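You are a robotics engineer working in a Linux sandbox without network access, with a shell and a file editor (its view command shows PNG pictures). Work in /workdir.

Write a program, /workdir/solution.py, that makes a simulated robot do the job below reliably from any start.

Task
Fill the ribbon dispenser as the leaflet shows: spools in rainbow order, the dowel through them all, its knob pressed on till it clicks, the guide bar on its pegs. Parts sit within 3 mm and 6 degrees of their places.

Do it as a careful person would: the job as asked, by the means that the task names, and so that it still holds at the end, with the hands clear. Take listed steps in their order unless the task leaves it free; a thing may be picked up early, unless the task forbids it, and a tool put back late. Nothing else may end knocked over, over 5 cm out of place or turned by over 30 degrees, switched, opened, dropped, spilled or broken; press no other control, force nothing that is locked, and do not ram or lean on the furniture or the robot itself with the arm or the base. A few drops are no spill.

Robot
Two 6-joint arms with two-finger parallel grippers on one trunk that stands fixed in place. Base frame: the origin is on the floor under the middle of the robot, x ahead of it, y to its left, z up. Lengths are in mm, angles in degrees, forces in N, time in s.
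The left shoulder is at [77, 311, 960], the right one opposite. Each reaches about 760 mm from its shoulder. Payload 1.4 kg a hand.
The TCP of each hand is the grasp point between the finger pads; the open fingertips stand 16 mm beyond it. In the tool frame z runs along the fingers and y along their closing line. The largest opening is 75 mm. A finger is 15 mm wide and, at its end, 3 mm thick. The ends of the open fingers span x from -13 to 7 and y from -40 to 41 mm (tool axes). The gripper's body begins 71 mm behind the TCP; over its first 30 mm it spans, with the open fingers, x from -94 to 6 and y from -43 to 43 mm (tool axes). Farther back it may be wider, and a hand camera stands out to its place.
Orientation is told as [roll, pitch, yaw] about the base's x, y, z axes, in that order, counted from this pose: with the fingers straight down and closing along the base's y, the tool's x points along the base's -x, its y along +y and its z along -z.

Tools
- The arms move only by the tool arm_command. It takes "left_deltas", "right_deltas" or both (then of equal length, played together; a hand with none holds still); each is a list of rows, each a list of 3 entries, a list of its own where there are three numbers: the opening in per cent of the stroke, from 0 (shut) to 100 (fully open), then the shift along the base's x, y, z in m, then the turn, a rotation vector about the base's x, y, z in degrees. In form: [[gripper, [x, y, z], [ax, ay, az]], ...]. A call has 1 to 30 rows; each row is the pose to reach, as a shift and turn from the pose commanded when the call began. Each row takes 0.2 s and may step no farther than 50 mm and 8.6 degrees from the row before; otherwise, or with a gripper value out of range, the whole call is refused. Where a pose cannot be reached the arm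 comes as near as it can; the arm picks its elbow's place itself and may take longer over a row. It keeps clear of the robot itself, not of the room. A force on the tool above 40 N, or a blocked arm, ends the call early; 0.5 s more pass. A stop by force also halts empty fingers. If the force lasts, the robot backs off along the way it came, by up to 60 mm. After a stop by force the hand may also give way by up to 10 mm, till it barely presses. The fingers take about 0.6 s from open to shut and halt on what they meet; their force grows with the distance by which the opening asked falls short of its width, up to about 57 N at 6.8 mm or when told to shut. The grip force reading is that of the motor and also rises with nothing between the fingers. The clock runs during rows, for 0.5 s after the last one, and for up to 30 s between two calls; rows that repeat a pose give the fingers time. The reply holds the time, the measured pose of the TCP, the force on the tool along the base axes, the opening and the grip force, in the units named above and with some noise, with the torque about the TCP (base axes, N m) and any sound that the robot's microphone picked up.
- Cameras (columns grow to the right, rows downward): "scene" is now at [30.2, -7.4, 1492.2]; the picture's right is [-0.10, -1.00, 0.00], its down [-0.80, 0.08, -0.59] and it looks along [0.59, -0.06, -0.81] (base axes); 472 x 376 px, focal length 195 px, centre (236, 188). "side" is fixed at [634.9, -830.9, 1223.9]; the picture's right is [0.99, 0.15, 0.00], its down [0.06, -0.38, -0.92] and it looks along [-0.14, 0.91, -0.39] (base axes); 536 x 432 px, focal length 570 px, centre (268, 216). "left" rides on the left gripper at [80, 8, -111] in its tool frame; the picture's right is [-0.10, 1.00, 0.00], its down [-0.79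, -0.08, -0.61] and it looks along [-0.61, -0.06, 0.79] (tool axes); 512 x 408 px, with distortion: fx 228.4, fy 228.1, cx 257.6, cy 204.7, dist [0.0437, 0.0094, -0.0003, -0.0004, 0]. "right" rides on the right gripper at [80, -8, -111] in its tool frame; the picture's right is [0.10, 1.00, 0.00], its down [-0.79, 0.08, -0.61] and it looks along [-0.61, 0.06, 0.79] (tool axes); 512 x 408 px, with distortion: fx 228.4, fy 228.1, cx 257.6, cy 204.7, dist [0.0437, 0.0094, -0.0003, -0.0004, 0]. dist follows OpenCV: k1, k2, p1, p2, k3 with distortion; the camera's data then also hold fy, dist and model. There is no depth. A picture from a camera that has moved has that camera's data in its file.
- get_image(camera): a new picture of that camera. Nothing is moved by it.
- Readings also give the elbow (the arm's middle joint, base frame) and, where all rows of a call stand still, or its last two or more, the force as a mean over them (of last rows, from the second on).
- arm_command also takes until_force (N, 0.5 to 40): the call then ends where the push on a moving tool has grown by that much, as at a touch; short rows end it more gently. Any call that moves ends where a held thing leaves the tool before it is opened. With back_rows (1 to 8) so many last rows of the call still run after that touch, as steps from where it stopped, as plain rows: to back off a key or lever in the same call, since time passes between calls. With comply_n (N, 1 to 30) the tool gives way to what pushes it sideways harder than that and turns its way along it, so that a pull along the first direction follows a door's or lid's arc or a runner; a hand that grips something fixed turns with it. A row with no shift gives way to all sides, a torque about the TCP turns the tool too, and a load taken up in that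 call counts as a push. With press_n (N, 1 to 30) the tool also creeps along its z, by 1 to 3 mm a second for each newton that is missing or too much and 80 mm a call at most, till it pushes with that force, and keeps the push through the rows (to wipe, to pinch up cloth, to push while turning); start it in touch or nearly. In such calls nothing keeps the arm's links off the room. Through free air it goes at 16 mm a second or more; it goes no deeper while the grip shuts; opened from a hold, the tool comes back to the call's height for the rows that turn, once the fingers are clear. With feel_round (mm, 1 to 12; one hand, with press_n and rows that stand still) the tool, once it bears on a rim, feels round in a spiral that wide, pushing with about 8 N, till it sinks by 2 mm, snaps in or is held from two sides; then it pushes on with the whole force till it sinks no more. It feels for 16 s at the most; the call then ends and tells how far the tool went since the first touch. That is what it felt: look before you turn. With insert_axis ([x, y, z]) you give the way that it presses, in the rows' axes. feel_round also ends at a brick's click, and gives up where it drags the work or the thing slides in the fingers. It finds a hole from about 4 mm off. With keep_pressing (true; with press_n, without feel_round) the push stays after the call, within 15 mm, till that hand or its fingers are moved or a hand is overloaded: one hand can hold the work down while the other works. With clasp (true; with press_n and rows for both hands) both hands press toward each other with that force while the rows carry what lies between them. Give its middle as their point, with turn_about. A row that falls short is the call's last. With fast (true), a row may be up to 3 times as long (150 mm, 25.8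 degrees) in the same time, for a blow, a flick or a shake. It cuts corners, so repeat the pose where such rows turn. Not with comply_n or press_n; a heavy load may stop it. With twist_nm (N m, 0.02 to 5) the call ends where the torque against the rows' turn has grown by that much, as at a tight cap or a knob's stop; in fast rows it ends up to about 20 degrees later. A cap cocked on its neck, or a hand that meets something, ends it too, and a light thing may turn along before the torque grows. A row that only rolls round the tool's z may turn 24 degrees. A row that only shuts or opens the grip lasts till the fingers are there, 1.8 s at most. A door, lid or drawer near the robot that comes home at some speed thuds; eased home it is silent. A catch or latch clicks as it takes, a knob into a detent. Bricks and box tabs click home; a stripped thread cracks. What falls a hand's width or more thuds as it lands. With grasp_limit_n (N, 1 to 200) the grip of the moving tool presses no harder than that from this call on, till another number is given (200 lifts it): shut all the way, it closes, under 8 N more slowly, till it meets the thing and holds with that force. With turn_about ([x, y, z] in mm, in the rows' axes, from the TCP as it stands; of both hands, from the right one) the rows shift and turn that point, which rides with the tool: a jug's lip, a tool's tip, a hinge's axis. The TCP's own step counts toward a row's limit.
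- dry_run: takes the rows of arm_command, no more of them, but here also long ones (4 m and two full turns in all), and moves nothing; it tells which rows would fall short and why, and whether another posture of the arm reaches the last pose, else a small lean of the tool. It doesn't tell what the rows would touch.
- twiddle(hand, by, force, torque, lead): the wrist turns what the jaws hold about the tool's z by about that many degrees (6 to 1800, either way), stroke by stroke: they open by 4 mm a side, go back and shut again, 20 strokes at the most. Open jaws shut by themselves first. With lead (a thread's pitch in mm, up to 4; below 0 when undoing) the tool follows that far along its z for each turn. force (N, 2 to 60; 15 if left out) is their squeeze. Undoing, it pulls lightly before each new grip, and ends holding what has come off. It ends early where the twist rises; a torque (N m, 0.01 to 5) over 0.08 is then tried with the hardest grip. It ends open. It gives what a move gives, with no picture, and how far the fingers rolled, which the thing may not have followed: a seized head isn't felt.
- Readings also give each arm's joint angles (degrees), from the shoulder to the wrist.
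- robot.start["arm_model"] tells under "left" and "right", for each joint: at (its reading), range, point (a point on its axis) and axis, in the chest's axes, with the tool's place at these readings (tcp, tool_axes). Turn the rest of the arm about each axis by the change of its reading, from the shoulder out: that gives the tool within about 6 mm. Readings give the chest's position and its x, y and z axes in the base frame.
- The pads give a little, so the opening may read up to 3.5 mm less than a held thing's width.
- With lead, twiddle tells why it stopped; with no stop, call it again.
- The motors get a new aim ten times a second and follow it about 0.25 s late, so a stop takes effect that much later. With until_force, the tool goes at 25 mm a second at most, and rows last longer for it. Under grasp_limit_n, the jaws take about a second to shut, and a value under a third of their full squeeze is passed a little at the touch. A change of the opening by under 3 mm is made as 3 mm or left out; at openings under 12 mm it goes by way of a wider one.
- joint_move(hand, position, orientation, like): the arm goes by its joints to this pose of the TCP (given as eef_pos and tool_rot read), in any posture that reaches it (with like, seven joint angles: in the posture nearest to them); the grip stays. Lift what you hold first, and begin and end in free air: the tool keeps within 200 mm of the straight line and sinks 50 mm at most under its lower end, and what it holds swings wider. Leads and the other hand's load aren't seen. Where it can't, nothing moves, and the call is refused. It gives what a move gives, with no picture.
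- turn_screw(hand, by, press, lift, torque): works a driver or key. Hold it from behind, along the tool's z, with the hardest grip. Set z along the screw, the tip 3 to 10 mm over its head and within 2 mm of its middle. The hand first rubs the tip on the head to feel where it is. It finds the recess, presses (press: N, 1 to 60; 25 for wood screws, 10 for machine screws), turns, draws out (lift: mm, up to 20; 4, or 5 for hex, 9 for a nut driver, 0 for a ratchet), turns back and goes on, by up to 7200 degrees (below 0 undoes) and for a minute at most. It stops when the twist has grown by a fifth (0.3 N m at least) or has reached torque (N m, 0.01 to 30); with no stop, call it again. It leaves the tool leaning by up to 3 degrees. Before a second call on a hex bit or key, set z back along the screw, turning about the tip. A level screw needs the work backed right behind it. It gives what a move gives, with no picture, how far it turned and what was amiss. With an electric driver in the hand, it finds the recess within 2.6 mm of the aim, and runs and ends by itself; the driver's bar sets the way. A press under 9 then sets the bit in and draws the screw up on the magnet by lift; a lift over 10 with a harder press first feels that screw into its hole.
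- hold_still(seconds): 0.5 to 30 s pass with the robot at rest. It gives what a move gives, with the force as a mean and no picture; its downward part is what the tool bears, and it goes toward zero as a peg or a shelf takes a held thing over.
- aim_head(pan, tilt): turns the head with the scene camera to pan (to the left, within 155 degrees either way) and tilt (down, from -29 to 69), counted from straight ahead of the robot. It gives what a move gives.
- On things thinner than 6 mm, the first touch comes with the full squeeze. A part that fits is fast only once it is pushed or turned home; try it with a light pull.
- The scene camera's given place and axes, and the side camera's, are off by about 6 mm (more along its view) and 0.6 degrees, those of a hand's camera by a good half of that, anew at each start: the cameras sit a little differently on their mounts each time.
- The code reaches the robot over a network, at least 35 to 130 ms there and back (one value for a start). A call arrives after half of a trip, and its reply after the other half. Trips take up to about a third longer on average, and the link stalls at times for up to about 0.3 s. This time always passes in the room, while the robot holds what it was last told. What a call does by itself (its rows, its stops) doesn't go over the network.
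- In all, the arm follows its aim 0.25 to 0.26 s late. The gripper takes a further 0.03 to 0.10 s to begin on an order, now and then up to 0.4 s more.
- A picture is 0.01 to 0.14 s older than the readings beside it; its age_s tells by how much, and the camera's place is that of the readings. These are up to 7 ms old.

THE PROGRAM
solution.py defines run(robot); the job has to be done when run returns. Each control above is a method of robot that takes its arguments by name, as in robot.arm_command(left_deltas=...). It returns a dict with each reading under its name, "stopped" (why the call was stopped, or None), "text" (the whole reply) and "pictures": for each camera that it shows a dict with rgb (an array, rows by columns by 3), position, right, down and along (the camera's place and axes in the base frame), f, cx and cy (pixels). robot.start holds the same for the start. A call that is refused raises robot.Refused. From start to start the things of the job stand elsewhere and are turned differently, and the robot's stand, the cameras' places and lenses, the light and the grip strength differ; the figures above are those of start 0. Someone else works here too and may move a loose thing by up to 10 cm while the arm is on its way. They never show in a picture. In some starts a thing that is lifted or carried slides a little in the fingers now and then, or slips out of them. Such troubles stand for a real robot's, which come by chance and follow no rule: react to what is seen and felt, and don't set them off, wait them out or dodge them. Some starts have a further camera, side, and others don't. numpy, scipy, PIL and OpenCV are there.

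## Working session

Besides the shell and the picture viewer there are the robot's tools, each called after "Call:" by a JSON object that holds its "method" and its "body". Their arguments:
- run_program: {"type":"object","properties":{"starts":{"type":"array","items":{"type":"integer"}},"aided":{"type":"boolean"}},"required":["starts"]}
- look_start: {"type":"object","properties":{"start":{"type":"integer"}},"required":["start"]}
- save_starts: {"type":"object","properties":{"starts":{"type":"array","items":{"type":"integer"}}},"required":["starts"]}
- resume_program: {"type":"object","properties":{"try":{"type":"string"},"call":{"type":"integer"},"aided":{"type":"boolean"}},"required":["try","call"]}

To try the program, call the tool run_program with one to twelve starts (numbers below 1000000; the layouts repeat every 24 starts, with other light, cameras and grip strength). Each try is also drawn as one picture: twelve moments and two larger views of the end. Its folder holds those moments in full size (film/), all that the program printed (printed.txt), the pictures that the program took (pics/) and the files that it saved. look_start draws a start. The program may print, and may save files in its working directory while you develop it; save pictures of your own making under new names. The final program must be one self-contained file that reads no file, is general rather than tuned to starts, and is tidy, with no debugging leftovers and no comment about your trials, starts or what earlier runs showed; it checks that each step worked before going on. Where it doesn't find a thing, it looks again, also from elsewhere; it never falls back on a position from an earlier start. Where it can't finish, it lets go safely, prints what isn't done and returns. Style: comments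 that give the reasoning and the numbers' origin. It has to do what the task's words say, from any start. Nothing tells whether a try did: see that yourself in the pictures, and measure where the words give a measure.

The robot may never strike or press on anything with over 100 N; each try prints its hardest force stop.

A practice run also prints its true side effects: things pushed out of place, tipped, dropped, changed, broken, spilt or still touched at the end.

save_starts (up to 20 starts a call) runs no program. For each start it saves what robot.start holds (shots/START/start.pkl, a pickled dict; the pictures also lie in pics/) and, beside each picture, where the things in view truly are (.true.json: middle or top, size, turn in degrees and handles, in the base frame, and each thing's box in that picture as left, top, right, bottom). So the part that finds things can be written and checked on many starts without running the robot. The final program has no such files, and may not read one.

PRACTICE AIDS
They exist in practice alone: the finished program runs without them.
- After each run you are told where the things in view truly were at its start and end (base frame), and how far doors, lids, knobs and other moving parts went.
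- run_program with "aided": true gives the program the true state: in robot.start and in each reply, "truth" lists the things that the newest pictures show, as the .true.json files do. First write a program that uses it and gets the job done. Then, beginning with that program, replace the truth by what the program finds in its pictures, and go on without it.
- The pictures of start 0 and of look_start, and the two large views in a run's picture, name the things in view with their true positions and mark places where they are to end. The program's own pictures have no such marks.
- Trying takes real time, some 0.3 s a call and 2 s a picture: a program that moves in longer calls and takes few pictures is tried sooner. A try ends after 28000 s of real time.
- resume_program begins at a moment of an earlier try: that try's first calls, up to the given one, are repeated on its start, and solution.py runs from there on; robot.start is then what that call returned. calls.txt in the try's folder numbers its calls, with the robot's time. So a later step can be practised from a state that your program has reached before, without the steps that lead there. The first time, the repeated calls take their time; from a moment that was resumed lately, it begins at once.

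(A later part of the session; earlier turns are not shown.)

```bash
            weight = 1 / (1 + (offs[0] / width) ** 2) / 0.4 ** 2  # an edge is found to 0.4 pixels
            information, pull = rows.T * weight @ rows, rows.T * weight @ offs[0]
            if last:
                return place, information, pull, offs[0]
            place = place @ twist(-np.linalg.solve(information + stiffness, pull + stiffness @ twist_of(inv(mean) @ place)))

    def scene_as_if(self, hand, name, place):
        """The camera's pose and the scene, with the state bent as little as puts the part at that place."""
        before = self.x
        self.x = self.learn(hand, name, Sighting(place, 1e4 * np.eye(6), np.zeros(6), 0, 0))[0]
        camera, scene = self.camera(hand), self.scene()
        self.x = before
        scene[name] = (SHAPES[name], camera @ place)
        return camera, scene

    def probes(self, picture, name, camera, scene):
        """The part's edge points that the picture should show between two different paints."""
        place = inv(camera) @ scene[name][1]
        points, directions = SHAPES[name].outline(inv(place)[:3, 3])
        uv, normal = picture.across(apply(place, points), directions @ place[:3, :3].T)
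        # Edges on the table are left out: the shadow there makes a part look larger.
        keep = np.flatnonzero(picture.sees(apply(place, points)) & (apply(scene[name][1], points)[:, 2] > TABLE_Z + 2))
        keep = keep[np.unique(np.c_[uv[keep] // 2, np.abs(normal[keep, 0]) > 0.7], axis=0, return_index=True)[1]]
        points, directions, uv, normal = points[keep], directions[keep], uv[keep], normal[keep]
        if not len(keep):
            return points, directions, keep, keep
        rays = picture.rays(np.vstack([uv + pixels * normal for pixels in (-1.6, -0.4, 0.4, 1.6)])) @ camera[:3, :3].T
        depth, paint, owner = (values.reshape(4, -1) for values in cast(camera[:3, 3], rays, scene))
        keep = (paint[0] == paint[1]) & (paint[2] == paint[3]) & (paint[1] != paint[2]) & (paint != PAINT['black']).all(0)
        keep &= (depth[1:3].min(0) > norm(apply(place, points)) - 4) & (owner[1:3] == name).any(0)
        return points[keep], directions[keep], paint[0, keep], paint[3, keep]

    def sight(self, picture, name, place, prior):
        """Fits the part's edges, starting from a place that is right to a few pixels."""
        for reach in (4, 2):
            points, directions, before, after = self.probes(picture, name, *self.scene_as_if(picture.hand, name, place))
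            if len(points) < 10:
                return Sighting(place, np.zeros((6, 6)), np.zeros(6), 0, len(points))
            for reach in (reach, reach - 0.5):
                uv, normal = picture.across(apply(place, points), directions @ place[:3, :3].T)
                offset, found = picture.paint_edges(uv, normal, before, after, reach)
                place, information, pull, offs = self.fit(picture, place, prior, points[found], (uv + offset[:, None] * normal)[found],
                                                          normal[found], reach / 3)
        return Sighting(place, information, pull, (np.abs(offs) < 0.9).sum() / len(points), len(points))

    def match_colours(self, picture, name, place, covariance, scene):
        """Draws places from a prior, ever nearer to those where the part's colours and the mat around it
        fit the picture. Returns the best place and its misfit."""
        camera = scene[name][1] @ inv(place)
        box = picture.project(apply(place, SHAPES[name].corners))
        pitch = max(1.0, np.sqrt(np.prod(np.minimum(np.ptp(box, axis=0), 300) + 12) / 2500))
        uv = picture.grid(pitch, box.min(0) - 6, box.max(0) + 6)
        if uv.size < 50:
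            return place, 1
        rays = picture.rays(uv)
        depth, paint, owner = cast(camera[:3, 3], rays @ camera[:3, :3].T, {key: scene[key] for key in scene if key not in SIDE})
        own = owner == name
        near = cv2.dilate(own.reshape(uv.shape[:2]).astype(np.uint8), np.ones((2 * int(5 / pitch) + 3,) * 2)).ravel() > 0
        if own.sum() < 10:
            return place, 1
        depth = np.where(own, depth, np.median(depth[own]))
        # Each paint gets its fair share of the points, however thin it is.
        groups = [own & (paint == p) for p in np.unique(paint[own])] + [near & ~own]
        picked = np.concatenate([self.random.choice(np.flatnonzero(group), int(np.clip(300 * group.sum() / near.sum(), 15, 70)))
                                 for group in groups if group.sum() > 3])
        points, paint = apply(inv(place), rays[picked] * depth[picked, None]), paint[picked]
        root, best, width = np.linalg.cholesky(covariance + 1e-6 * np.eye(6)), np.zeros((1, 6)), 1.3
        for count in (400, 150, 150, 100):
            draws = np.vstack([best, best[self.random.integers(len(best), size=count)] + width * self.random.normal(size=(count, 6))])
            misfit = picture.misfit(picture.project(apply(place @ twist(draws @ root.T), points)), paint).mean(1)
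            order = np.argsort(misfit + 0.002 * norm(draws) ** 2)
            best, width = draws[order[:6]], width / 3
        return place @ twist(root @ best[0]), misfit[order[0]]

    def expected(self, hand, name):
        """The part's place in the camera's frame and its covariance, with room for a nudge."""
        place, J = self.in_camera(hand, name)
        return place, J @ self.P @ J.T + spread(0.5, 60 / np.ptp(SHAPES[name].corners, axis=0).max())

    def accept(self, hand, name, sighting):
        x, P, surprise = self.learn(hand, name, sighting)
        if surprise > 25:
            self.nudge(name, 3, 3)
            x, P, surprise = self.learn(hand, name, sighting)
        self.x, self.P = x, P

    def follow(self, picture, name):
        """Looks for a part about where it should be."""
        place, covariance = prior = self.expected(picture.hand, name)
        corners = SHAPES[name].corners
        if picture.sees(apply(place, corners)).sum() < 3 or norm(place[:3, 3]) > 750:
            return Sighting(place, None, None, 0, 0)
        draws = twist(self.random.multivariate_normal(np.zeros(6), covariance, 20))
        if np.median(norm(picture.project(apply(place @ draws, corners)) - picture.project(apply(place, corners)))) > 2.5:
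            place = self.match_colours(picture, name, place, covariance, self.scene())[0]
        return self.sight(picture, name, place, prior)

    def discover(self, picture, name):
        """Looks for a part anywhere on the table: at each patch of its paint, lying in each possible way."""
        hand, (paint, least, most) = picture.hand, MARKS[name]
        camera, (middles, areas) = self.camera(hand), picture.blobs(paint)
        saved = self.x.copy(), self.P.copy(), dict(self.parts), set(self.bedded)
        others = {key: value for key, value in self.scene().items() if name not in (key.split()[0], self.carrier(key))}
        guesses = []
        for middle, area in zip(middles, areas):
            sight = picture.rays(middle)[0]
            ray = camera[:3, :3] @ sight
            depth, seen, _ = cast(camera[:3, 3], ray[None], others)
            on_table = (TABLE_Z + 20 - camera[2, 3]) / min(ray[2], -1e-3)
            if on_table > 650 or seen[0] == PAINT[paint] or not least < area * (on_table / picture.matrix[0, 0]) ** 2 * sight[2] ** 3 < most:
                continue
            for lie, (rotation, height, mm, degrees, headings) in enumerate(LIES[kind(name)]):
                where = camera[:3, 3] + ray * (TABLE_Z + max(height, 10) - camera[2, 3]) / ray[2]
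                aside = 25 if name in ('cradle', 'bar') else 6
                for heading in headings:
                    T = turn(heading * Z, [*where[:2], TABLE_Z + height]) @ turn(rotation)
                    axes = np.kron(np.eye(2), T[:3, :3])
                    doubt = axes.T @ spread([aside, aside, mm], [degrees, degrees, 0.5 * (headings[-1] - headings[len(headings) - 2])]) @ axes
                    scene = {name: (SHAPES[name], T)}
                    if lie == 0 and name in BEDS and name not in self.beds:
                        scene['bed'] = (BEDS[name], T)
                    place, misfit = self.match_colours(picture, name, inv(camera) @ T, doubt, {**others, **scene})
                    guesses.append((misfit + 0.02 * lie, camera @ place, T, doubt, 'bed' in scene))
        best, score = None, 0.6
        for misfit, found, T, doubt, bedded in sorted(guesses, key=lambda guess: guess[0])[:3]:
            if misfit < 0.42:
                self.put(name, 'table', T, doubt + np.diag(np.diag(doubt) > 9) * 400)
                self.bedded |= {name} if bedded else set()
                sighting = self.sight(picture, name, inv(camera) @ found, self.expected(hand, name))
                if sighting.count >= 25 and sighting.share > 0.6 and sighting.share + 0.4 - misfit > score:
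                    best, score = (sighting, self.x.copy(), self.P.copy(), dict(self.parts), set(self.bedded)), sighting.share + 0.4 - misfit
                self.x, self.P, self.parts, self.bedded = saved[0].copy(), saved[1].copy(), dict(saved[2]), set(saved[3])
        if best:
            sighting, self.x, self.P, self.parts, self.bedded = best
            return sighting
        return None

    def fit_fingers(self, picture):
        """The outline of the open fingers tells how the camera sits on the hand."""
        a, b = FINGER_OUTLINE[:-1], FINGER_OUTLINE[1:]
        points = np.vstack([a + (b - a) * t for t in (0.2, 0.5, 0.8)]) + self.opening[picture.hand] / 2 * Y
        points, directions = np.vstack([points, points * [1, -1, 1]]), np.tile(unit(b - a), (3, 1))
        directions = np.vstack([directions, directions * [-1, 1, -1]])
        place, J = self.in_camera(picture.hand, picture.hand)
        prior = place, J @ self.P @ J.T + spread(0.3, 0.2)
        for reach in (10, 6, 3, 2):
            uv, normal = picture.across(apply(place, points), directions @ place[:3, :3].T)
            offset, found = picture.finger_edges(uv, normal, reach)
            place, information, pull, offs = self.fit(picture, place, prior, points[found], (uv + offset[:, None] * normal)[found],
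                                                      normal[found], reach / 3)
        if (np.abs(offs) < 0.9).sum() > 0.75 * len(points):
            # The outline's own errors are the same in every picture, so each counts for little.
            self.x, self.P, _ = self.learn(picture.hand, picture.hand, Sighting(place, information / 4, pull / 4, 1, len(offs)))
            return True
        return False

    def develop(self, picture):
        """Balances the picture's colours on the mat, and marks what the gripper hides."""
        hand, camera, uv = picture.hand, self.camera(picture.hand), picture.grid(3)
        rays = picture.rays(uv) @ camera[:3, :3].T
        depth, _, owner = cast(camera[:3, 3], rays, self.scene())
        gripper = (owner == hand).reshape(uv.shape[:2]).astype(np.uint8)
        rgb = sample(cv2.blur(picture.raw, (3, 3)), uv).reshape(-1, 3)
        if hand not in self.gains:  # at first only the gripper's black is known; it is a little warm
            black = np.median(rgb[cv2.erode(gripper, np.ones((7, 7))).ravel() > 0], 0)
            self.gains[hand] = np.array([1.03, 1, 0.96]) * black.mean() / black
        spots = camera[:3, 3] + rays * depth[:, None]
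        known = np.array([self.pose(name)[:3, 3] for name in self.parts if self.carrier(name) == 'table']).reshape(-1, 3)
        on_mat = (owner == 'table') & (depth < 800) & (rgb.mean(1) > 1.5 * np.median(rgb[owner == hand]))
        near = on_mat & (norm(spots[:, None] - known) < 130).any(1)
        rgb = rgb[near if near.sum() > 100 else on_mat]
        seen, mat = chroma(rgb * self.gains[hand]), CHROMA[0]
        for width in (0.045, 0.03, 0.02, 0.02):
            alike = norm(seen - mat) < width
            if alike.sum() < 50:
                break
            mat = np.median(seen[alike], 0)
        else:
            self.gains[hand] = MAT_RGB / np.median(rgb[alike], 0)
        # The model of the gripper is coarse: near it, whatever is black counts as gripper too.
        picture.balance(self.gains[hand], gripper[:1, :1].repeat(picture.size[1], 0).repeat(picture.size[0], 1))
        inner, outer = (cv2.resize(change(gripper, np.ones((size, size))), (3 * uv.shape[1], 3 * uv.shape[0]))[:picture.size[1], :picture.size[0]] > 0
                        for change, size in ((cv2.erode, 3), (cv2.dilate, 11)))
        picture.balance(self.gains[hand], inner | outer & (picture.light < DARK + 15) & (norm(picture.chroma) < 0.09))

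    def study(self, picture, wanted=()):
        """Learns all that a picture shows. Returns the names of the parts that it was sure of."""
        hand, seen, missed = picture.hand, set(), []
        if self.opening[hand] > STROKE - 1:
            self.fit_fingers(picture)
        self.develop(picture)
        for name in [name for name in SHAPES if name in self.parts]:
            self.nudge(name, 0.05, 0.03)
            sighting = self.follow(picture, name)
            if sighting.count >= 15 and sighting.share > 0.5:
                self.accept(hand, name, sighting)
                seen.add(name)
            elif sighting.count >= 25 and self.carrier(name) == 'table':
                missed.append(name)
        for name in SHAPES:
            if name not in seen and (name in missed or name in wanted or name not in self.parts):
                sighting = self.discover(picture, name)
                if sighting:
                    self.accept(hand, name, sighting)
                    seen.add(name)
        return seen


E
cat > core.py <<'E'
import sys,pickle,json,time,glob
for f in sorted(glob.glob('/workdir/s/[a-y]_*.py')): exec(compile(open(f).read(),f,'exec'))
np.set_printoptions(precision=2,suppress=True,linewidth=190)
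from mont import mont
from crop import crop
def Tof(r,h): return pose(Rotation.from_euler('xyz', r[h + '_tool_rot'], degrees=True).as_matrix(), r[h + '_eef_pos'])@FINGERS_DOWN
def draw(w,p,S=2,blind=True):
    im=np.clip(p.rgb,0,255).astype(np.uint8)[...,::-1].copy()
    if blind:
        e=cv2.morphologyEx(p.blind,cv2.MORPH_GRADIENT,np.ones((2,2)))>0; im[e]=(255,0,255)
    im=cv2.resize(im,None,fx=S,fy=S,interpolation=cv2.INTER_CUBIC); cam=w.camera(p.hand); sc=w.scene()
    for n in w.parts:
        pts=w.probes(p,n,cam,sc)[0]
        if len(pts):
            for u in p.project(apply(inv(cam)@sc[n][1],pts)): cv2.circle(im,tuple(np.round((u*S+(S-1)/2)*8).astype(int)),7,(0,255,0),-1,cv2.LINE_AA,3)
    return im
NAMES={'dispenser cradle':'cradle','guide bar':'bar','end knob':'knob','spool dowel':'dowel',**{c+' satin spool':c for c in RAINBOW}}
def middle(w,n):
    return apply(w.pose(n),{'cradle':[0,0,33.5],'dowel':[-98,0,0]}.get(n,[0,0,0]))
E
cat > t.py <<'E'
from core import *
ims=[]
for s in range(int(sys.argv[1]),int(sys.argv[2])):
    r=pickle.load(open(f'shots/{s}/start.pkl','rb'))
    tr={}
    for f in glob.glob(f'shots/{s}/pics/*.true.json'):
        for t in json.load(open(f))['things']:
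            if t['name'] in NAMES: tr[NAMES[t['name']]]=np.array(t['centre'])
    for h in SIDE:
        w=World(r['pictures'],{h:Tof(r,h) for h in SIDE}); p=Picture(h,r['pictures'][h]); t0=time.time()
        seen=w.study(p)
        print(s,h,'%.1fs'%(time.time()-t0),w.x[w.at[h,'mount']],w.gains[h],{n:int(norm(middle(w,n)-tr.get(n,0))) for n in seen})
        ims.append(draw(w,p))
mont(ims[:12],'pics/g.png',3,1.2)
E
python3 t.py 0 6
```

```text
0 left 3.2s [-1.06 -0.83  0.94 -0.17  0.05  0.33] [0.85 0.87 0.87] {}
0 right 4.1s [-0.1  -0.   -0.09  0.01 -0.01  0.02] [0.77 0.86 0.84] {'bar': 48}
1 left 7.6s [ 2.52  1.73  0.38 -0.5   0.44  0.03] [0.82 0.89 0.96] {'blue': 21}
1 right 2.2s [0. 0. 0. 0. 0. 0.] [0.72 0.84 0.87] {}
2 left 6.1s [ 0.13  2.76 -0.33 -0.13  0.11  0.2 ] [0.84 0.88 0.89] {}
2 right 3.5s [ 0.18  3.17 -4.86 -0.5  -0.3  -0.17] [0.78 0.83 0.82] {}
3 left 5.4s [-1.06 -0.2  -1.06 -0.14 -0.13 -0.17] [0.89 0.99 1.07] {}
3 right 5.6s [-0.13 -0.23  3.45 -0.09 -0.04  0.03] [0.8  0.88 0.93] {}
4 left 10.0s [-1.08  1.26  5.79 -0.21 -0.22  0.01] [1.11 1.18 1.15] {'knob': 8, 'cradle': 4}
4 right 3.7s [-2.18  4.29 -2.66 -0.43 -0.56 -0.39] [0.71 0.79 0.77] {'bar': 29}
5 left 4.5s [-0.75 -1.2  -0.5  -0.31 -0.05  0.36] [0.74 0.79 0.77] {'yellow': 9}
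5 right 2.4s [ 0.65  0.97 13.76 -0.4   0.21 -0.14] [0.71 0.78 0.75] {}
```

```bash
cd /workdir; ls s; wc -l s/*
```

```text
a_base.py
b_shapes.py
c_picture.py
d_world.py
  163 s/a_base.py
  230 s/b_shapes.py
  123 s/c_picture.py
  400 s/d_world.py
  916 total
```

View /workdir/pics/g.png

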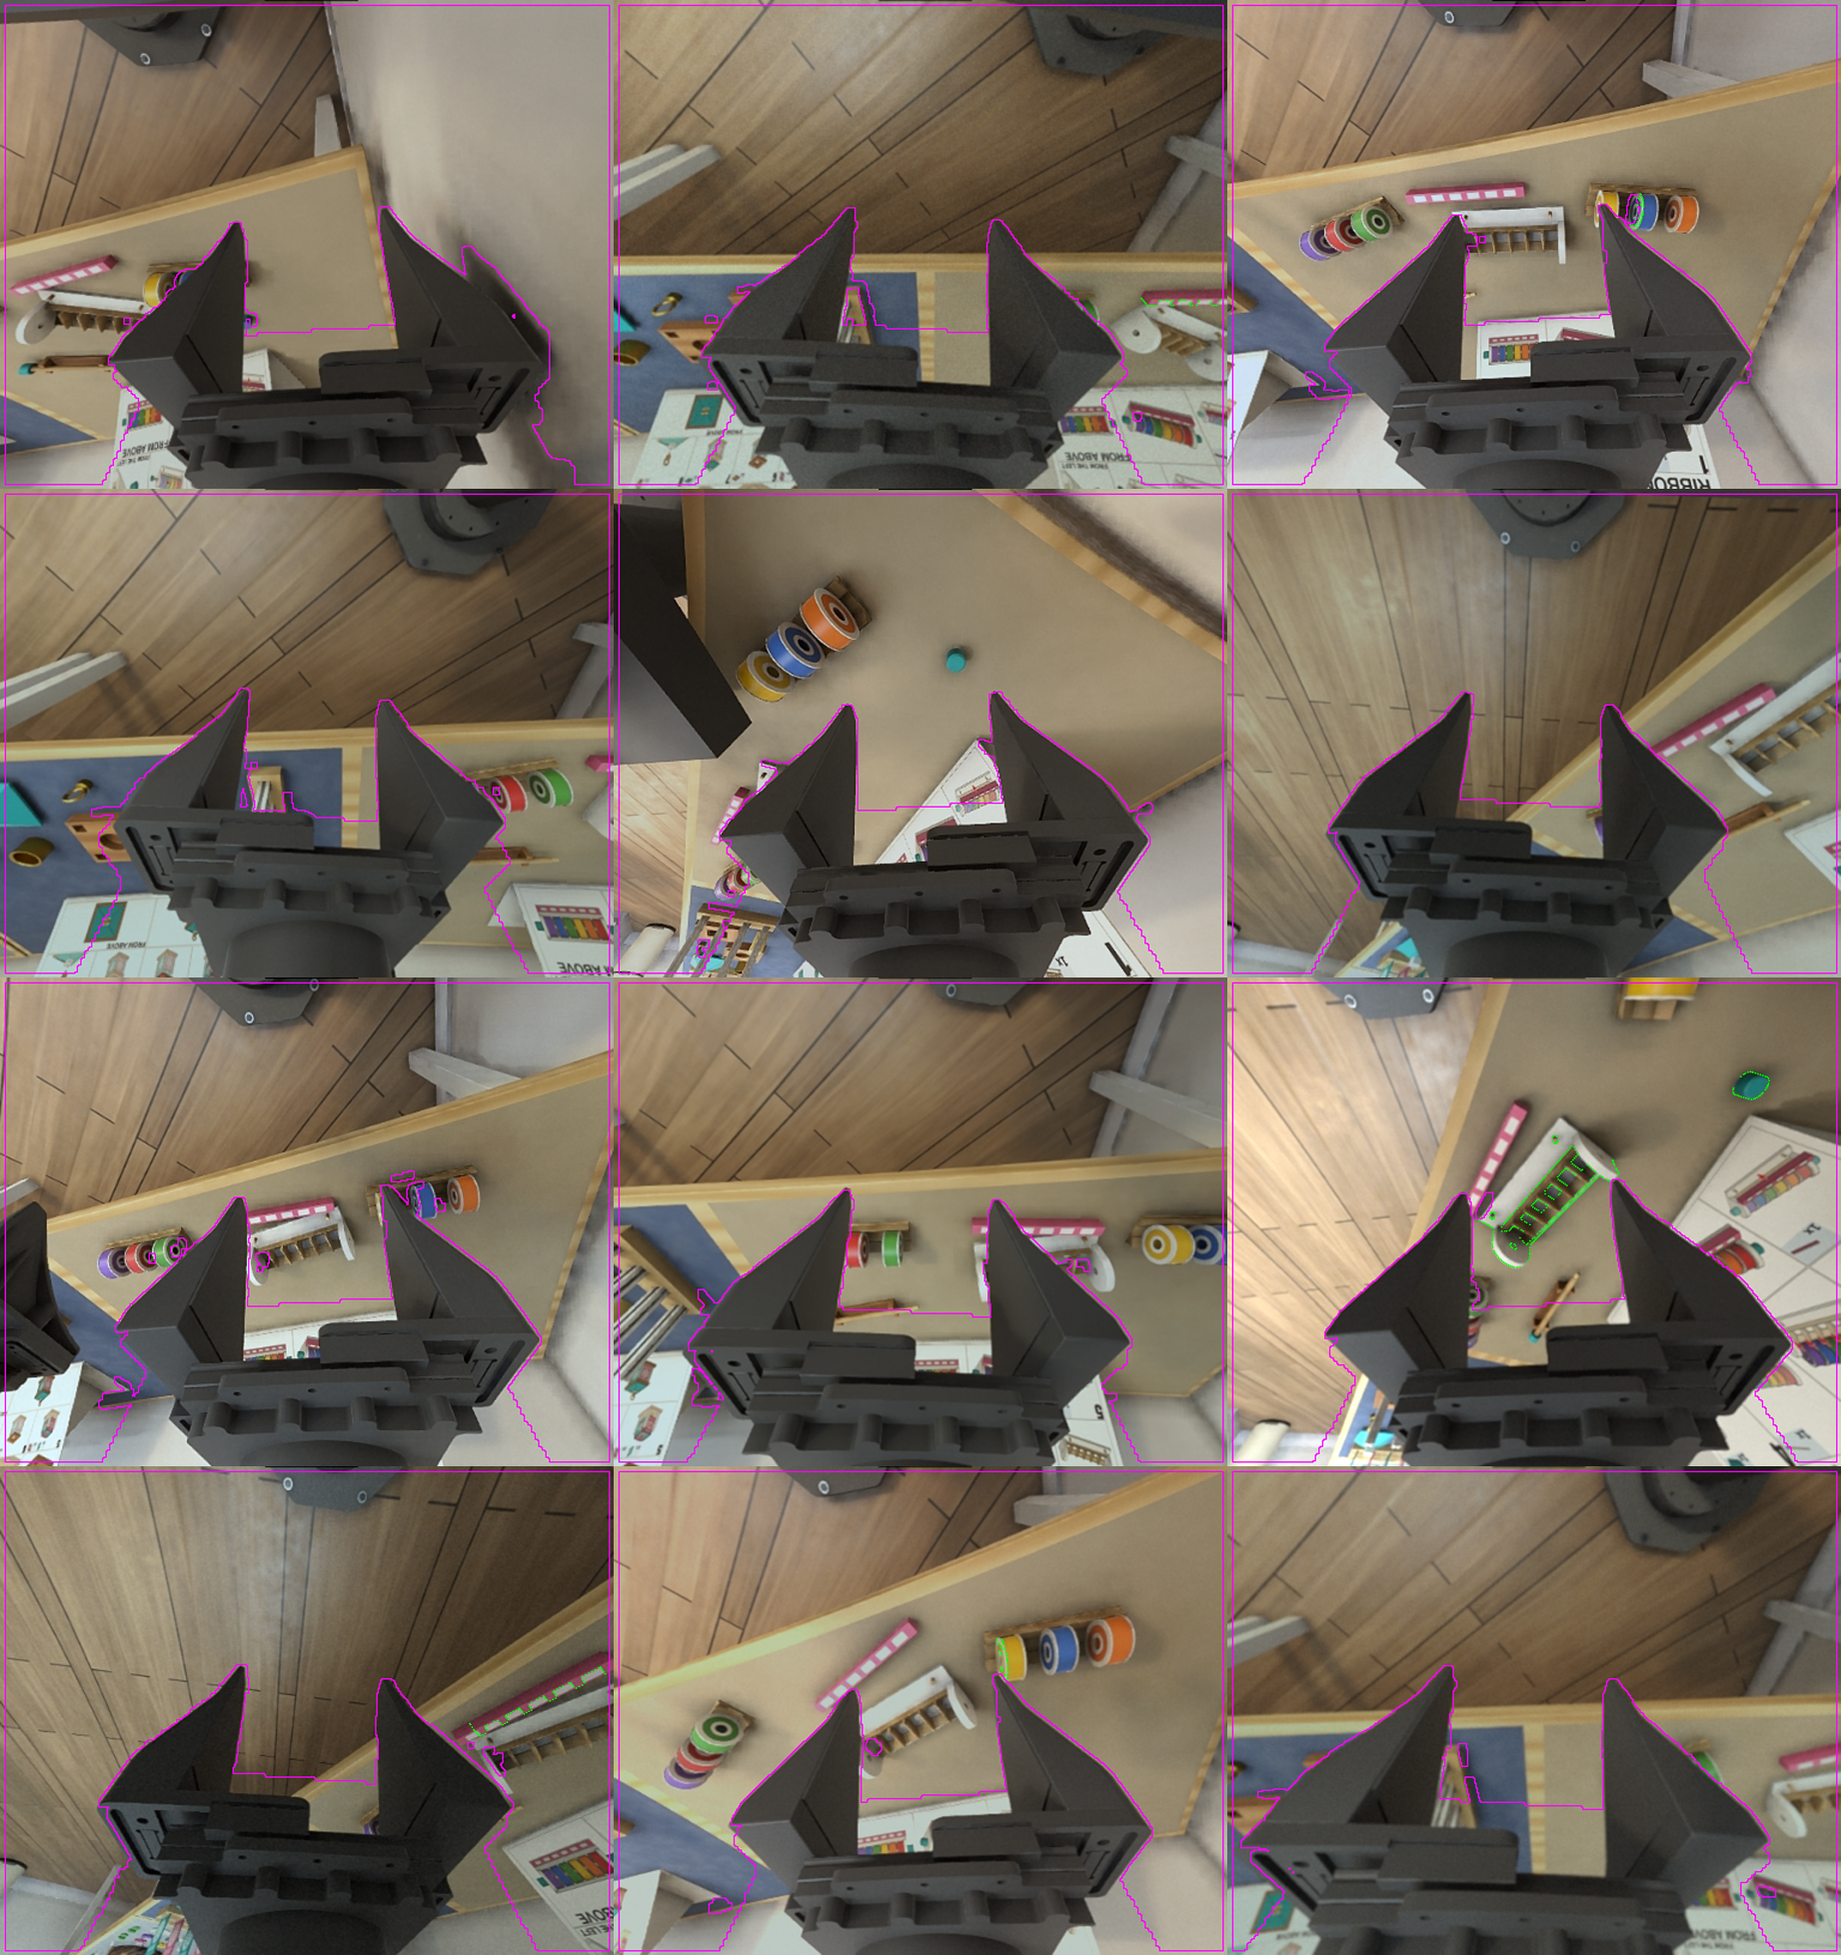

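```bash
cd /workdir && ls && ls s && cat s/a_base.py s/b_shapes.py
```

```text
armfit.py
ba.pkl
ba.py
ba2.pkl
cams.pkl
core.py
crop.py
dev.py
devmodels.py
kin0.py
mont.py
old
pics
runs
s
shots
solution.py
src
start0
t.py
tab.py
a_base.py
b_shapes.py
c_picture.py
d_world.py
"""Fill the ribbon dispenser: six spools, the dowel, its knob and the guide bar.

The arms' readings are off by millimetres and degrees, while the fits are about a millimetre wide.
So the program matches solid models of the parts to the hand cameras' pictures, and one Kalman
filter holds the places of the parts together with the errors of both arms. Every move is planned
in that filter's frame, and every step is looked at before the next begins.

Lengths are in mm and angles in degrees; a pose is a 4 x 4 matrix, and most functions take stacks.
"""
import itertools

import cv2
import numpy as np
from scipy.spatial import ConvexHull
from scipy.spatial.transform import Rotation

X, Y, Z = np.eye(3)
TABLE_Z = 740.0


class Failed(Exception):
    """A step did not work; the message says what was seen or felt."""


# ---------------------------------------------------------------------------------------- poses

def norm(v):
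    return np.linalg.norm(v, axis=-1)


def unit(v):
    return np.asarray(v, float) / (norm(v)[..., None] + 1e-12)


def pose(rotation=np.eye(3), place=(0, 0, 0)):
    place = np.asarray(place, float)
    T = np.zeros(np.broadcast_shapes(rotation.shape[:-2], place.shape[:-1]) + (4, 4))
    T[..., :3, :3], T[..., :3, 3], T[..., 3, 3] = rotation, place, 1
    return T


def shift(place):
    return pose(place=place)


def turn(vector, place=(0, 0, 0)):
    """The pose of a rotation vector."""
    vector = np.asarray(vector, float)
    matrix = Rotation.from_rotvec(vector.reshape(-1, 3), degrees=True).as_matrix()
    return pose(matrix.reshape(vector.shape + (3,)), place)


def turns(axis, angles):
    return turn(np.multiply.outer(np.asarray(angles, float), axis))


def turn_of(T):
    vector = Rotation.from_matrix(T[..., :3, :3].reshape(-1, 3, 3)).as_rotvec(degrees=True)
    return vector.reshape(T.shape[:-2] + (3,))


def twist(six):
    """The pose of six numbers: a shift and a rotation vector."""
    return turn(six[..., 3:], six[..., :3])


def twist_of(T):
    return np.concatenate([T[..., :3, 3], turn_of(T)], -1)


def inv(T):
    back = np.swapaxes(T[..., :3, :3], -1, -2)
    return pose(back, -(back @ T[..., :3, 3:])[..., 0])


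def apply(T, points):
    points = np.asarray(points, float)
    if points.ndim == 1:
        return T[..., :3, :3] @ points + T[..., :3, 3]
    return points @ np.swapaxes(T[..., :3, :3], -1, -2) + T[..., None, :3, 3]


def moved(T, by):
    """T shifted along the axes of the frame that it is given in."""
    return shift(by) @ T


def angle(a, b):
    return np.degrees(np.arccos(np.clip((unit(a) * unit(b)).sum(-1), -1, 1)))


# ----------------------------------------------------------------------------------------- arms
# The chain of robot.start["arm_model"] with all joints at zero, without its idle third joint.

SIDE = {'left': 1.0, 'right': -1.0}
OTHER = {'left': 'right', 'right': 'left'}
FOOT = {hand: np.array([60, 300 * side, 960]) for hand, side in SIDE.items()}
JOINT_POINTS = np.array([[0, 0, 0], [20, 0, 0], [20, 0, 264], [-40, 0, 509], [-40, 0, 583], [-40, 0, 583.0]])
WRIST = np.array([-44, 0, -166.3])  # where the last two axes meet, in the tool frame
LOW = np.array([-148, -88, 16, -88, 2, -118.0])  # below 16 degrees the elbow is stretched straight
HIGH = np.array([173, 118, 175, 88, 178, 118.0])
FINGERS_DOWN = pose(np.diag([-1.0, 1.0, -1.0]))


def joint_axes(hand):
    return np.array([-SIDE[hand] * Z, Y, Y, Y, -SIDE[hand] * X, Y])


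def links(hand, q):
    """How far each of the six links has moved from its place at zero."""
    steps = turn(q[..., None] * joint_axes(hand))
    points = FOOT[hand] + JOINT_POINTS
    steps[..., :3, 3] = points - (steps[..., :3, :3] @ points[..., None])[..., 0]
    return np.stack(list(itertools.accumulate(np.moveaxis(steps, -3, 0), np.matmul)), -3)


def tool_at(hand, q):
    at_zero = turn(SIDE[hand] * 90 * X, FOOT[hand] + JOINT_POINTS[5]) @ shift(-WRIST)
    return links(hand, q)[..., 5, :, :] @ at_zero


def joint_places(hand, moves):
    return (moves[..., :3, :3] @ (FOOT[hand] + JOINT_POINTS)[..., None])[..., 0] + moves[..., :3, 3]


def joints_at(hand, T):
    """The joint angles for a pose, elbow up. Beyond its reach the elbow falls below its range."""
    side, x, z = SIDE[hand], T[..., :3, 0], T[..., :3, 2]
    wrist = apply(T, WRIST) - FOOT[hand]
    out = unit(wrist * [1, 1, 0])
    pitch = np.arctan2((z * out).sum(-1), z[..., 2]) % (2 * np.pi)
    far, high = (wrist * out).sum(-1) - 20 - 74 * np.sin(pitch), wrist[..., 2] - 74 * np.cos(pitch)
    upper, fore, crook, span = 264.0, np.hypot(245, 60), np.arctan2(60, 245), np.hypot(far, high)
    elbow = np.arccos(np.clip((span ** 2 - upper ** 2 - fore ** 2) / (2 * upper * fore), -1, 1))
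    shoulder = np.arctan2(far, high) - np.arctan2(fore * np.sin(elbow), upper + fore * np.cos(elbow))
    unrolled = out * np.cos(pitch)[..., None] - Z * np.sin(pitch)[..., None]
    q = np.degrees(np.stack([
        -side * np.arctan2(out[..., 1], out[..., 0]), shoulder, elbow + crook, pitch - shoulder - elbow - crook,
        np.arccos(np.clip(-side * (z * np.cross(Z, out)).sum(-1), -1, 1)),
        -side * np.arctan2((np.cross(unrolled, x) * z).sum(-1), (unrolled * x).sum(-1))], -1))
    q[..., 2] -= np.maximum(span - upper - fore, 0)
    return q


def leeway(q):
    """Degrees to the nearest joint limit. The elbow's count a third: near the stretch they are worth
    little reach. The wrist's last two axes fall in line at the ends of the fifth joint's range."""
    return (np.minimum(q - LOW, HIGH - q) * [1, 1, 0.33, 1, 0.5, 1]).min(-1)


def joint_loads(hand, q):
    """Gravity's torque on each joint (N m), from rough masses at the elbow, the wrist and the gripper."""
    moves = links(hand, q)
    places = joint_places(hand, moves)
    axes = (moves[..., :3, :3] @ joint_axes(hand)[..., None])[..., 0]
    gripper = apply(moves[..., 5, :, :], FOOT[hand] + JOINT_POINTS[5] + [9, -66 * SIDE[hand], 0])
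    loads = 0
    for place, kg, joints in ((places[..., 2, :], 1.3, 2), (places[..., 3, :], 1.15, 3), (gripper, 0.9, 6)):
        moment = np.cross(place[..., None, :] - places, -9.81e-3 * kg * Z)
        loads = loads + (moment * axes).sum(-1) * (np.arange(6) < joints)
    return loads


# --------------------------------------------------------------------------------------- shapes
# A paint is known by its chroma (see chroma()), which shade and highlights change little.

RAINBOW = ['red', 'orange', 'yellow', 'green', 'blue', 'purple']
PAINTS = {'table': (0.098, 0.017), 'white': (0.02, 0.0), 'hole': (0.03, 0.0), 'black': (0.02, 0.0),
          'wood': (0.25, 0.015), 'teak': (0.31, -0.015), 'beech': (0.21, 0.02), 'teal': (-0.28, 0.17),
          'pink': (0.21, -0.18), 'red': (0.43, -0.22), 'orange': (0.42, -0.06), 'yellow': (0.38, 0.10),
          'green': (0.06, 0.26), 'blue': (-0.32, -0.06), 'purple': (-0.11, -0.16)}
PAINT = {name: i for i, name in enumerate(PAINTS)}
CHROMA = np.array(list(PAINTS.values()))


class Solid:
    """A convex body: what lies behind some planes and, if it has a round, within a cylinder."""

    def __init__(self, paint, planes, corners, round_=None):
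        self.paint, self.planes, self.round = PAINT[paint], planes, round_
        self.middle = corners.mean(0)
        self.size = norm(corners - self.middle).max()

    def depth(self, eye, rays):
        """How far each ray goes before it enters; infinite where it misses."""
        slope = rays @ self.planes[:, :3].T
        at = -(self.planes[:, :3] @ eye + self.planes[:, 3]) / np.where(slope == 0, 1e-12, slope)
        enter, leave = np.where(slope < 0, at, -np.inf).max(1), np.where(slope >= 0, at, np.inf).min(1)
        if self.round:
            across, centre, radius = self.round
            start, way = (eye - centre) * across, rays * across
            square = (way ** 2).sum(1) + 1e-12
            nearest = -(way @ start) / square
            half = np.sqrt(np.maximum(nearest ** 2 - (start @ start - radius ** 2) / square, 0))
            enter, leave = np.maximum(enter, nearest - half), np.minimum(leave, nearest + half)
        return np.where((enter < leave) & (enter > 0), enter, np.inf)

    def distance(self, points):
        """Negative inside; beyond a corner it tells less than the true distance, which is the safe side."""
        distance = (points @ self.planes[:, :3].T + self.planes[:, 3]).max(-1)
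        if self.round:
            across, centre, radius = self.round
            distance = np.maximum(distance, norm((points - centre) * across) - radius)
        return distance


class Shape:
    """Solids, and points every 3 mm on the edges that a picture may show."""

    def __init__(self):
        self.solids = []
        self.edges = np.zeros((0, 4, 3))  # point, direction, the normals of the two faces
        self.spines = np.zeros((0, 7))  # point on a cylinder's axis, the axis, the radius
        self.corners = np.zeros((0, 3))

    def hull(self, paint, corners):
        corners = np.array(corners, float)
        hull = ConvexHull(corners)
        self.solids.append(Solid(paint, np.unique(hull.equations.round(6), axis=0), corners))
        self.corners = np.vstack([self.corners, corners])
        for i, k in np.ndindex(hull.neighbors.shape):
            j = hull.neighbors[i, k]
            one, two = hull.equations[[i, j], :3]
            if i < j and one @ two < 0.99:
                a, b = corners[np.delete(hull.simplices[i], k)]
                self.add_edges([(a + (b - a) * t, unit(b - a), one, two) for t in self.spaced(norm(b - a))])
        return self

    def box(self, paint, x, y, z):
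        return self.hull(paint, list(itertools.product(x, y, z)))

    def cylinder(self, paint, radius, ends, centre=(0, 0, 0), axis=X):
        centre, across = np.array(centre, float), np.roll(axis, 1)
        outward = turns(axis, 360 * self.spaced(max(2 * np.pi * radius, 36)))[:, :3, :3] @ across
        low, high = sorted(ends)
        rims = np.vstack([centre + radius * outward + end * axis for end in (low, high)])
        planes = np.array([[*axis, -high - centre @ axis], [*-axis, low + centre @ axis]])
        self.solids.append(Solid(paint, planes, rims, (1 - axis, centre, radius)))
        self.corners = np.vstack([self.corners, rims[::2]])
        for end, face in ((low, -axis), (high, axis)):
            self.add_edges([(centre + radius * out + end * axis, np.cross(axis, out), out, face) for out in outward])
        if high - low > 3:
            spine = [[*centre + (low + (high - low) * t) * axis, *axis, radius] for t in self.spaced(high - low)]
            self.spines = np.vstack([self.spines, spine])
        return self

    def trough(self, paint, half_length, inner, outer, middle, floor):
        """Two rails along x whose slopes run from the inner (y, z) up to the outer one."""
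        for side in (-1, 1):
            profile = [inner, outer, (inner[0], floor), (outer[0], floor)]
            self.hull(paint, [(x, middle + side * y, z) for x in (-half_length, half_length) for y, z in profile])
        return self

    def add_edges(self, edges):
        self.edges = np.concatenate([self.edges, edges])

    @staticmethod
    def spaced(length):
        count = max(1, round(length / 3))
        return (np.arange(count) + 0.5) / count

    def outline(self, eye):
        """Points and directions on the edges that face an eye, and on the cylinders' silhouettes."""
        facing = (self.edges[:, 2:] * unit(eye - self.edges[:, :1])).sum(-1).max(1) > 0.03
        centre, axis, radius = np.split(self.spines, [3, 6], axis=1)
        sight = eye - centre
        sight -= axis * (sight * axis).sum(1, keepdims=True)
        cos = np.minimum(radius / (norm(sight)[:, None] + 1e-9), 1)
        near, aside = centre + radius * cos * unit(sight), radius * np.sqrt(1 - cos ** 2) * np.cross(axis, unit(sight))
        return (np.vstack([self.edges[facing, 0], near + aside, near - aside]),
                np.vstack([self.edges[facing, 1], axis, axis]))

    def distance(self, points, within=40.0):
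        """Each point's distance from the shape, or `within` where it is more than that."""
        result = np.full(points.shape[:-1], within)
        near = ((points > self.corners.min(0) - within) & (points < self.corners.max(0) + within)).all(-1)
        if near.any():
            result[near] = np.min([result[near]] + [solid.distance(points[near]) for solid in self.solids], 0)
        return result


def cast(eye, rays, scene):
    """The depth, paint and owner's name of what each ray meets; scene maps names to (shape, pose)."""
    depth = (TABLE_Z - eye[2]) / np.minimum(rays[:, 2], -1e-3)
    paint, owner = np.zeros(len(rays), int), np.full(len(rays), 'table', object)
    mean = unit(rays.mean(0))
    spread = angle(rays, mean).max()
    for name, (shape, T) in scene.items():
        start, ways = apply(inv(T), eye), rays @ T[:3, :3]
        for solid in shape.solids:
            sight = solid.middle - start
            far = norm(sight)
            if far > solid.size and angle(sight, mean @ T[:3, :3]) > spread + np.degrees(np.arcsin(solid.size / far)):
                continue
            near = np.flatnonzero(far ** 2 - (ways @ sight) ** 2 < solid.size ** 2)
            reached = solid.depth(start, ways[near])
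            first = reached < depth[near]
            depth[near[first]], paint[near[first]], owner[near[first]] = reached[first], solid.paint, name
    return depth, paint, owner


# The kit's sizes were measured in close pictures from many sides. The cradle's frame lies on the
# table under its middle; x runs along the dowel to the viewer's right, y away from the pegs.
# Spools, dowel and knob have their axes along x; the dowel's origin is the middle of its head.
BORE = np.array([0, 11, 37.2])  # the line through the holes of the cradle's two end plates
PLATE = (82, 92)  # inner and outer face of an end plate
DOWEL_TIP = -206.0


def cradle_shape():
    shape = Shape().box('white', (-92, 92), (-45, 45), (0, 8)).trough('wood', 82, (9.9, 9.8), (22.8, 20), 11, 8)
    for side in (-1, 1):
        faces = side * np.array(PLATE)
        shape.box('white', faces, (-19, 41), (8, BORE[2])).cylinder('white', 30, faces, BORE)
        shape.cylinder('hole', 5.35, faces + side * np.array([-0.05, 0.05]), BORE)
        shape.cylinder('wood', 3, (8, 17.7), (70 * side, -35, 0), Z)
    for x in range(-56, 57, 28):
        ridge = [(-2, 8), (2, 8), (2, 26.2), (0, 28.6), (-2, 26.2)]
        shape.hull('wood', [(x + dx, y, z) for y in (-9, 31) for dx, z in ridge])
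    return shape


def spool_shape(colour):
    shape = Shape().cylinder(colour, 26, (-9.55, 9.55))
    for side in (-1, 1):
        shape.cylinder('white', 27, (side * 9.55, side * 11.1))
        for layer, (paint, radius) in enumerate([(colour, 20.65), ('white', 12.1), (colour, 7.1)], 1):
            shape.cylinder(paint, radius, (side * 11.1, side * (11.1 + 0.02 * layer)))
    return shape


def head_shape():
    """The knob and the dowel's head: 22 across, 20 long, with broken edges."""
    return Shape().cylinder('teal', 11, (-9, 9)).cylinder('teal', 10, (-9.9, 9.9))


def bar_shape():
    shape = Shape().box('pink', (-92, 92), (-8, 8), (-10, 10))
    for x in range(-70, 71, 28):
        shape.box('white', (x - 9.1, x + 9.1), (-5.1, 5.1), (9.98, 10.05))
    return shape


def rest_shape():
    """The dowel's rest, in the frame of the dowel that lies on it."""
    shape = Shape().box('teak', (-166, -36), (-16, 16), (-19, -14))
    for x, side in itertools.product((-161, -41), (-1, 1)):
        profile = [(0, -14), (16, -14), (16, 2.6), (8, 2.6), (0, -5.4)]
        shape.hull('teak', [(x + dx, side * y, z) for dx in (-5, 5) for y, z in profile])
    return shape


SHAPES = {'cradle': cradle_shape(), **{colour: spool_shape(colour) for colour in RAINBOW}, 'bar': bar_shape(),
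          'dowel': head_shape().cylinder('beech', 4.5, (-194, -9.9)).cylinder('beech', 3.4, (DOWEL_TIP, -194)),
          'knob': head_shape().cylinder('hole', 3.5, (9.9, 9.95))}
# What a part first lies in, in that part's frame: a spool's share of its holder, the dowel's rest.
HOLDER = Shape().box('wood', (-26, 26), (-26, 26), (-34, -31)).trough('wood', 26, (6.8, -31), (22.4, -16), 0, -32)
BEDS = {**{colour: HOLDER for colour in RAINBOW}, 'dowel': rest_shape()}
PLATFORM = Shape().box('black', (-80, 155), (-415, 415), (850, 900))  # the slab that carries the arms

# Where the leaflet puts each part, in the cradle's frame. A spool lies 0.8 mm below the plates' holes.
HOMES = {**{colour: shift(BORE + [28 * i - 70, 0, -0.8]) for i, colour in enumerate(RAINBOW)},
         'dowel': shift(BORE + 102 * X), 'knob': shift(BORE - 102 * X), 'bar': shift([0, -35, 18])}

# A finger is a wedge. At each z of the tool: its back edge, its front edge (x) and its thickness.
FINGER = np.array([[16, -7, 2, 2.0], [9, -13, 6.5, 3], [0, -19.5, 6.5, 4.5], [-20, -32, 6.5, 9], [-46, -52, 6.5, 21],
                   [-68, -92, 6.5, 21]])
# Its outline as the hand's own camera sees it: x, y beyond the inner face, z.
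FINGER_OUTLINE = np.array([[-44.2, 0, -40], [-31.6, 0, -20], [-19.3, 0, 0], [-10.3, 0, 10], [-7, 0.3, 15.6], [2, 1.2, 18.3],
                           [6.5, 1.7, 10], [6.5, 3.2, 0], [6.5, 7.7, -20], [6.5, 19.7, -46]])
STROKE = 75.0


def gripper_shape(opening):
    shape = Shape().box('black', (-94, 8), (-45, 45), (-101, -58)).cylinder('black', 32, (-200, -101), (-44, 0, 0), Z)
    for side, levels in itertools.product((-1, 1), zip(FINGER, FINGER[1:])):
        shape.hull('black', [(x, side * (opening / 2 + y), z) for z, back, front, thick in levels
                             for x in (back, front) for y in (0, thick)])
    return shape.box('black', (-20, 98), (-22, 22), (-150, -112))


def gripper_balls(opening):
    """Points with radii (the fourth column) that cover the gripper, closest at the fingertips."""
    balls = []
    for z in (16, 12, 8, 3, -3, -10, -18, -27, -37, -47, -57, -66):
        back, front, thick = (np.interp(-z, -FINGER[:, 0], FINGER[:, i]) for i in (1, 2, 3))
        for x in np.linspace(back, front, 4 if z > -30 else 6):
            balls += [(x, side * (opening / 2 + y), z, 0) for side in (-1, 1) for y in (0, thick)]
    balls += [(x, y, -80, 16) for x in (-80, -56, -32, -8) for y in (-30, 0, 30)]
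    balls += [(-44, 0, z, 40) for z in (-115, -166)] + [(x, 0, -135, 10) for x in (10, 35, 60)]
    return np.array(balls + [(86, 0, -122, 28)])
```

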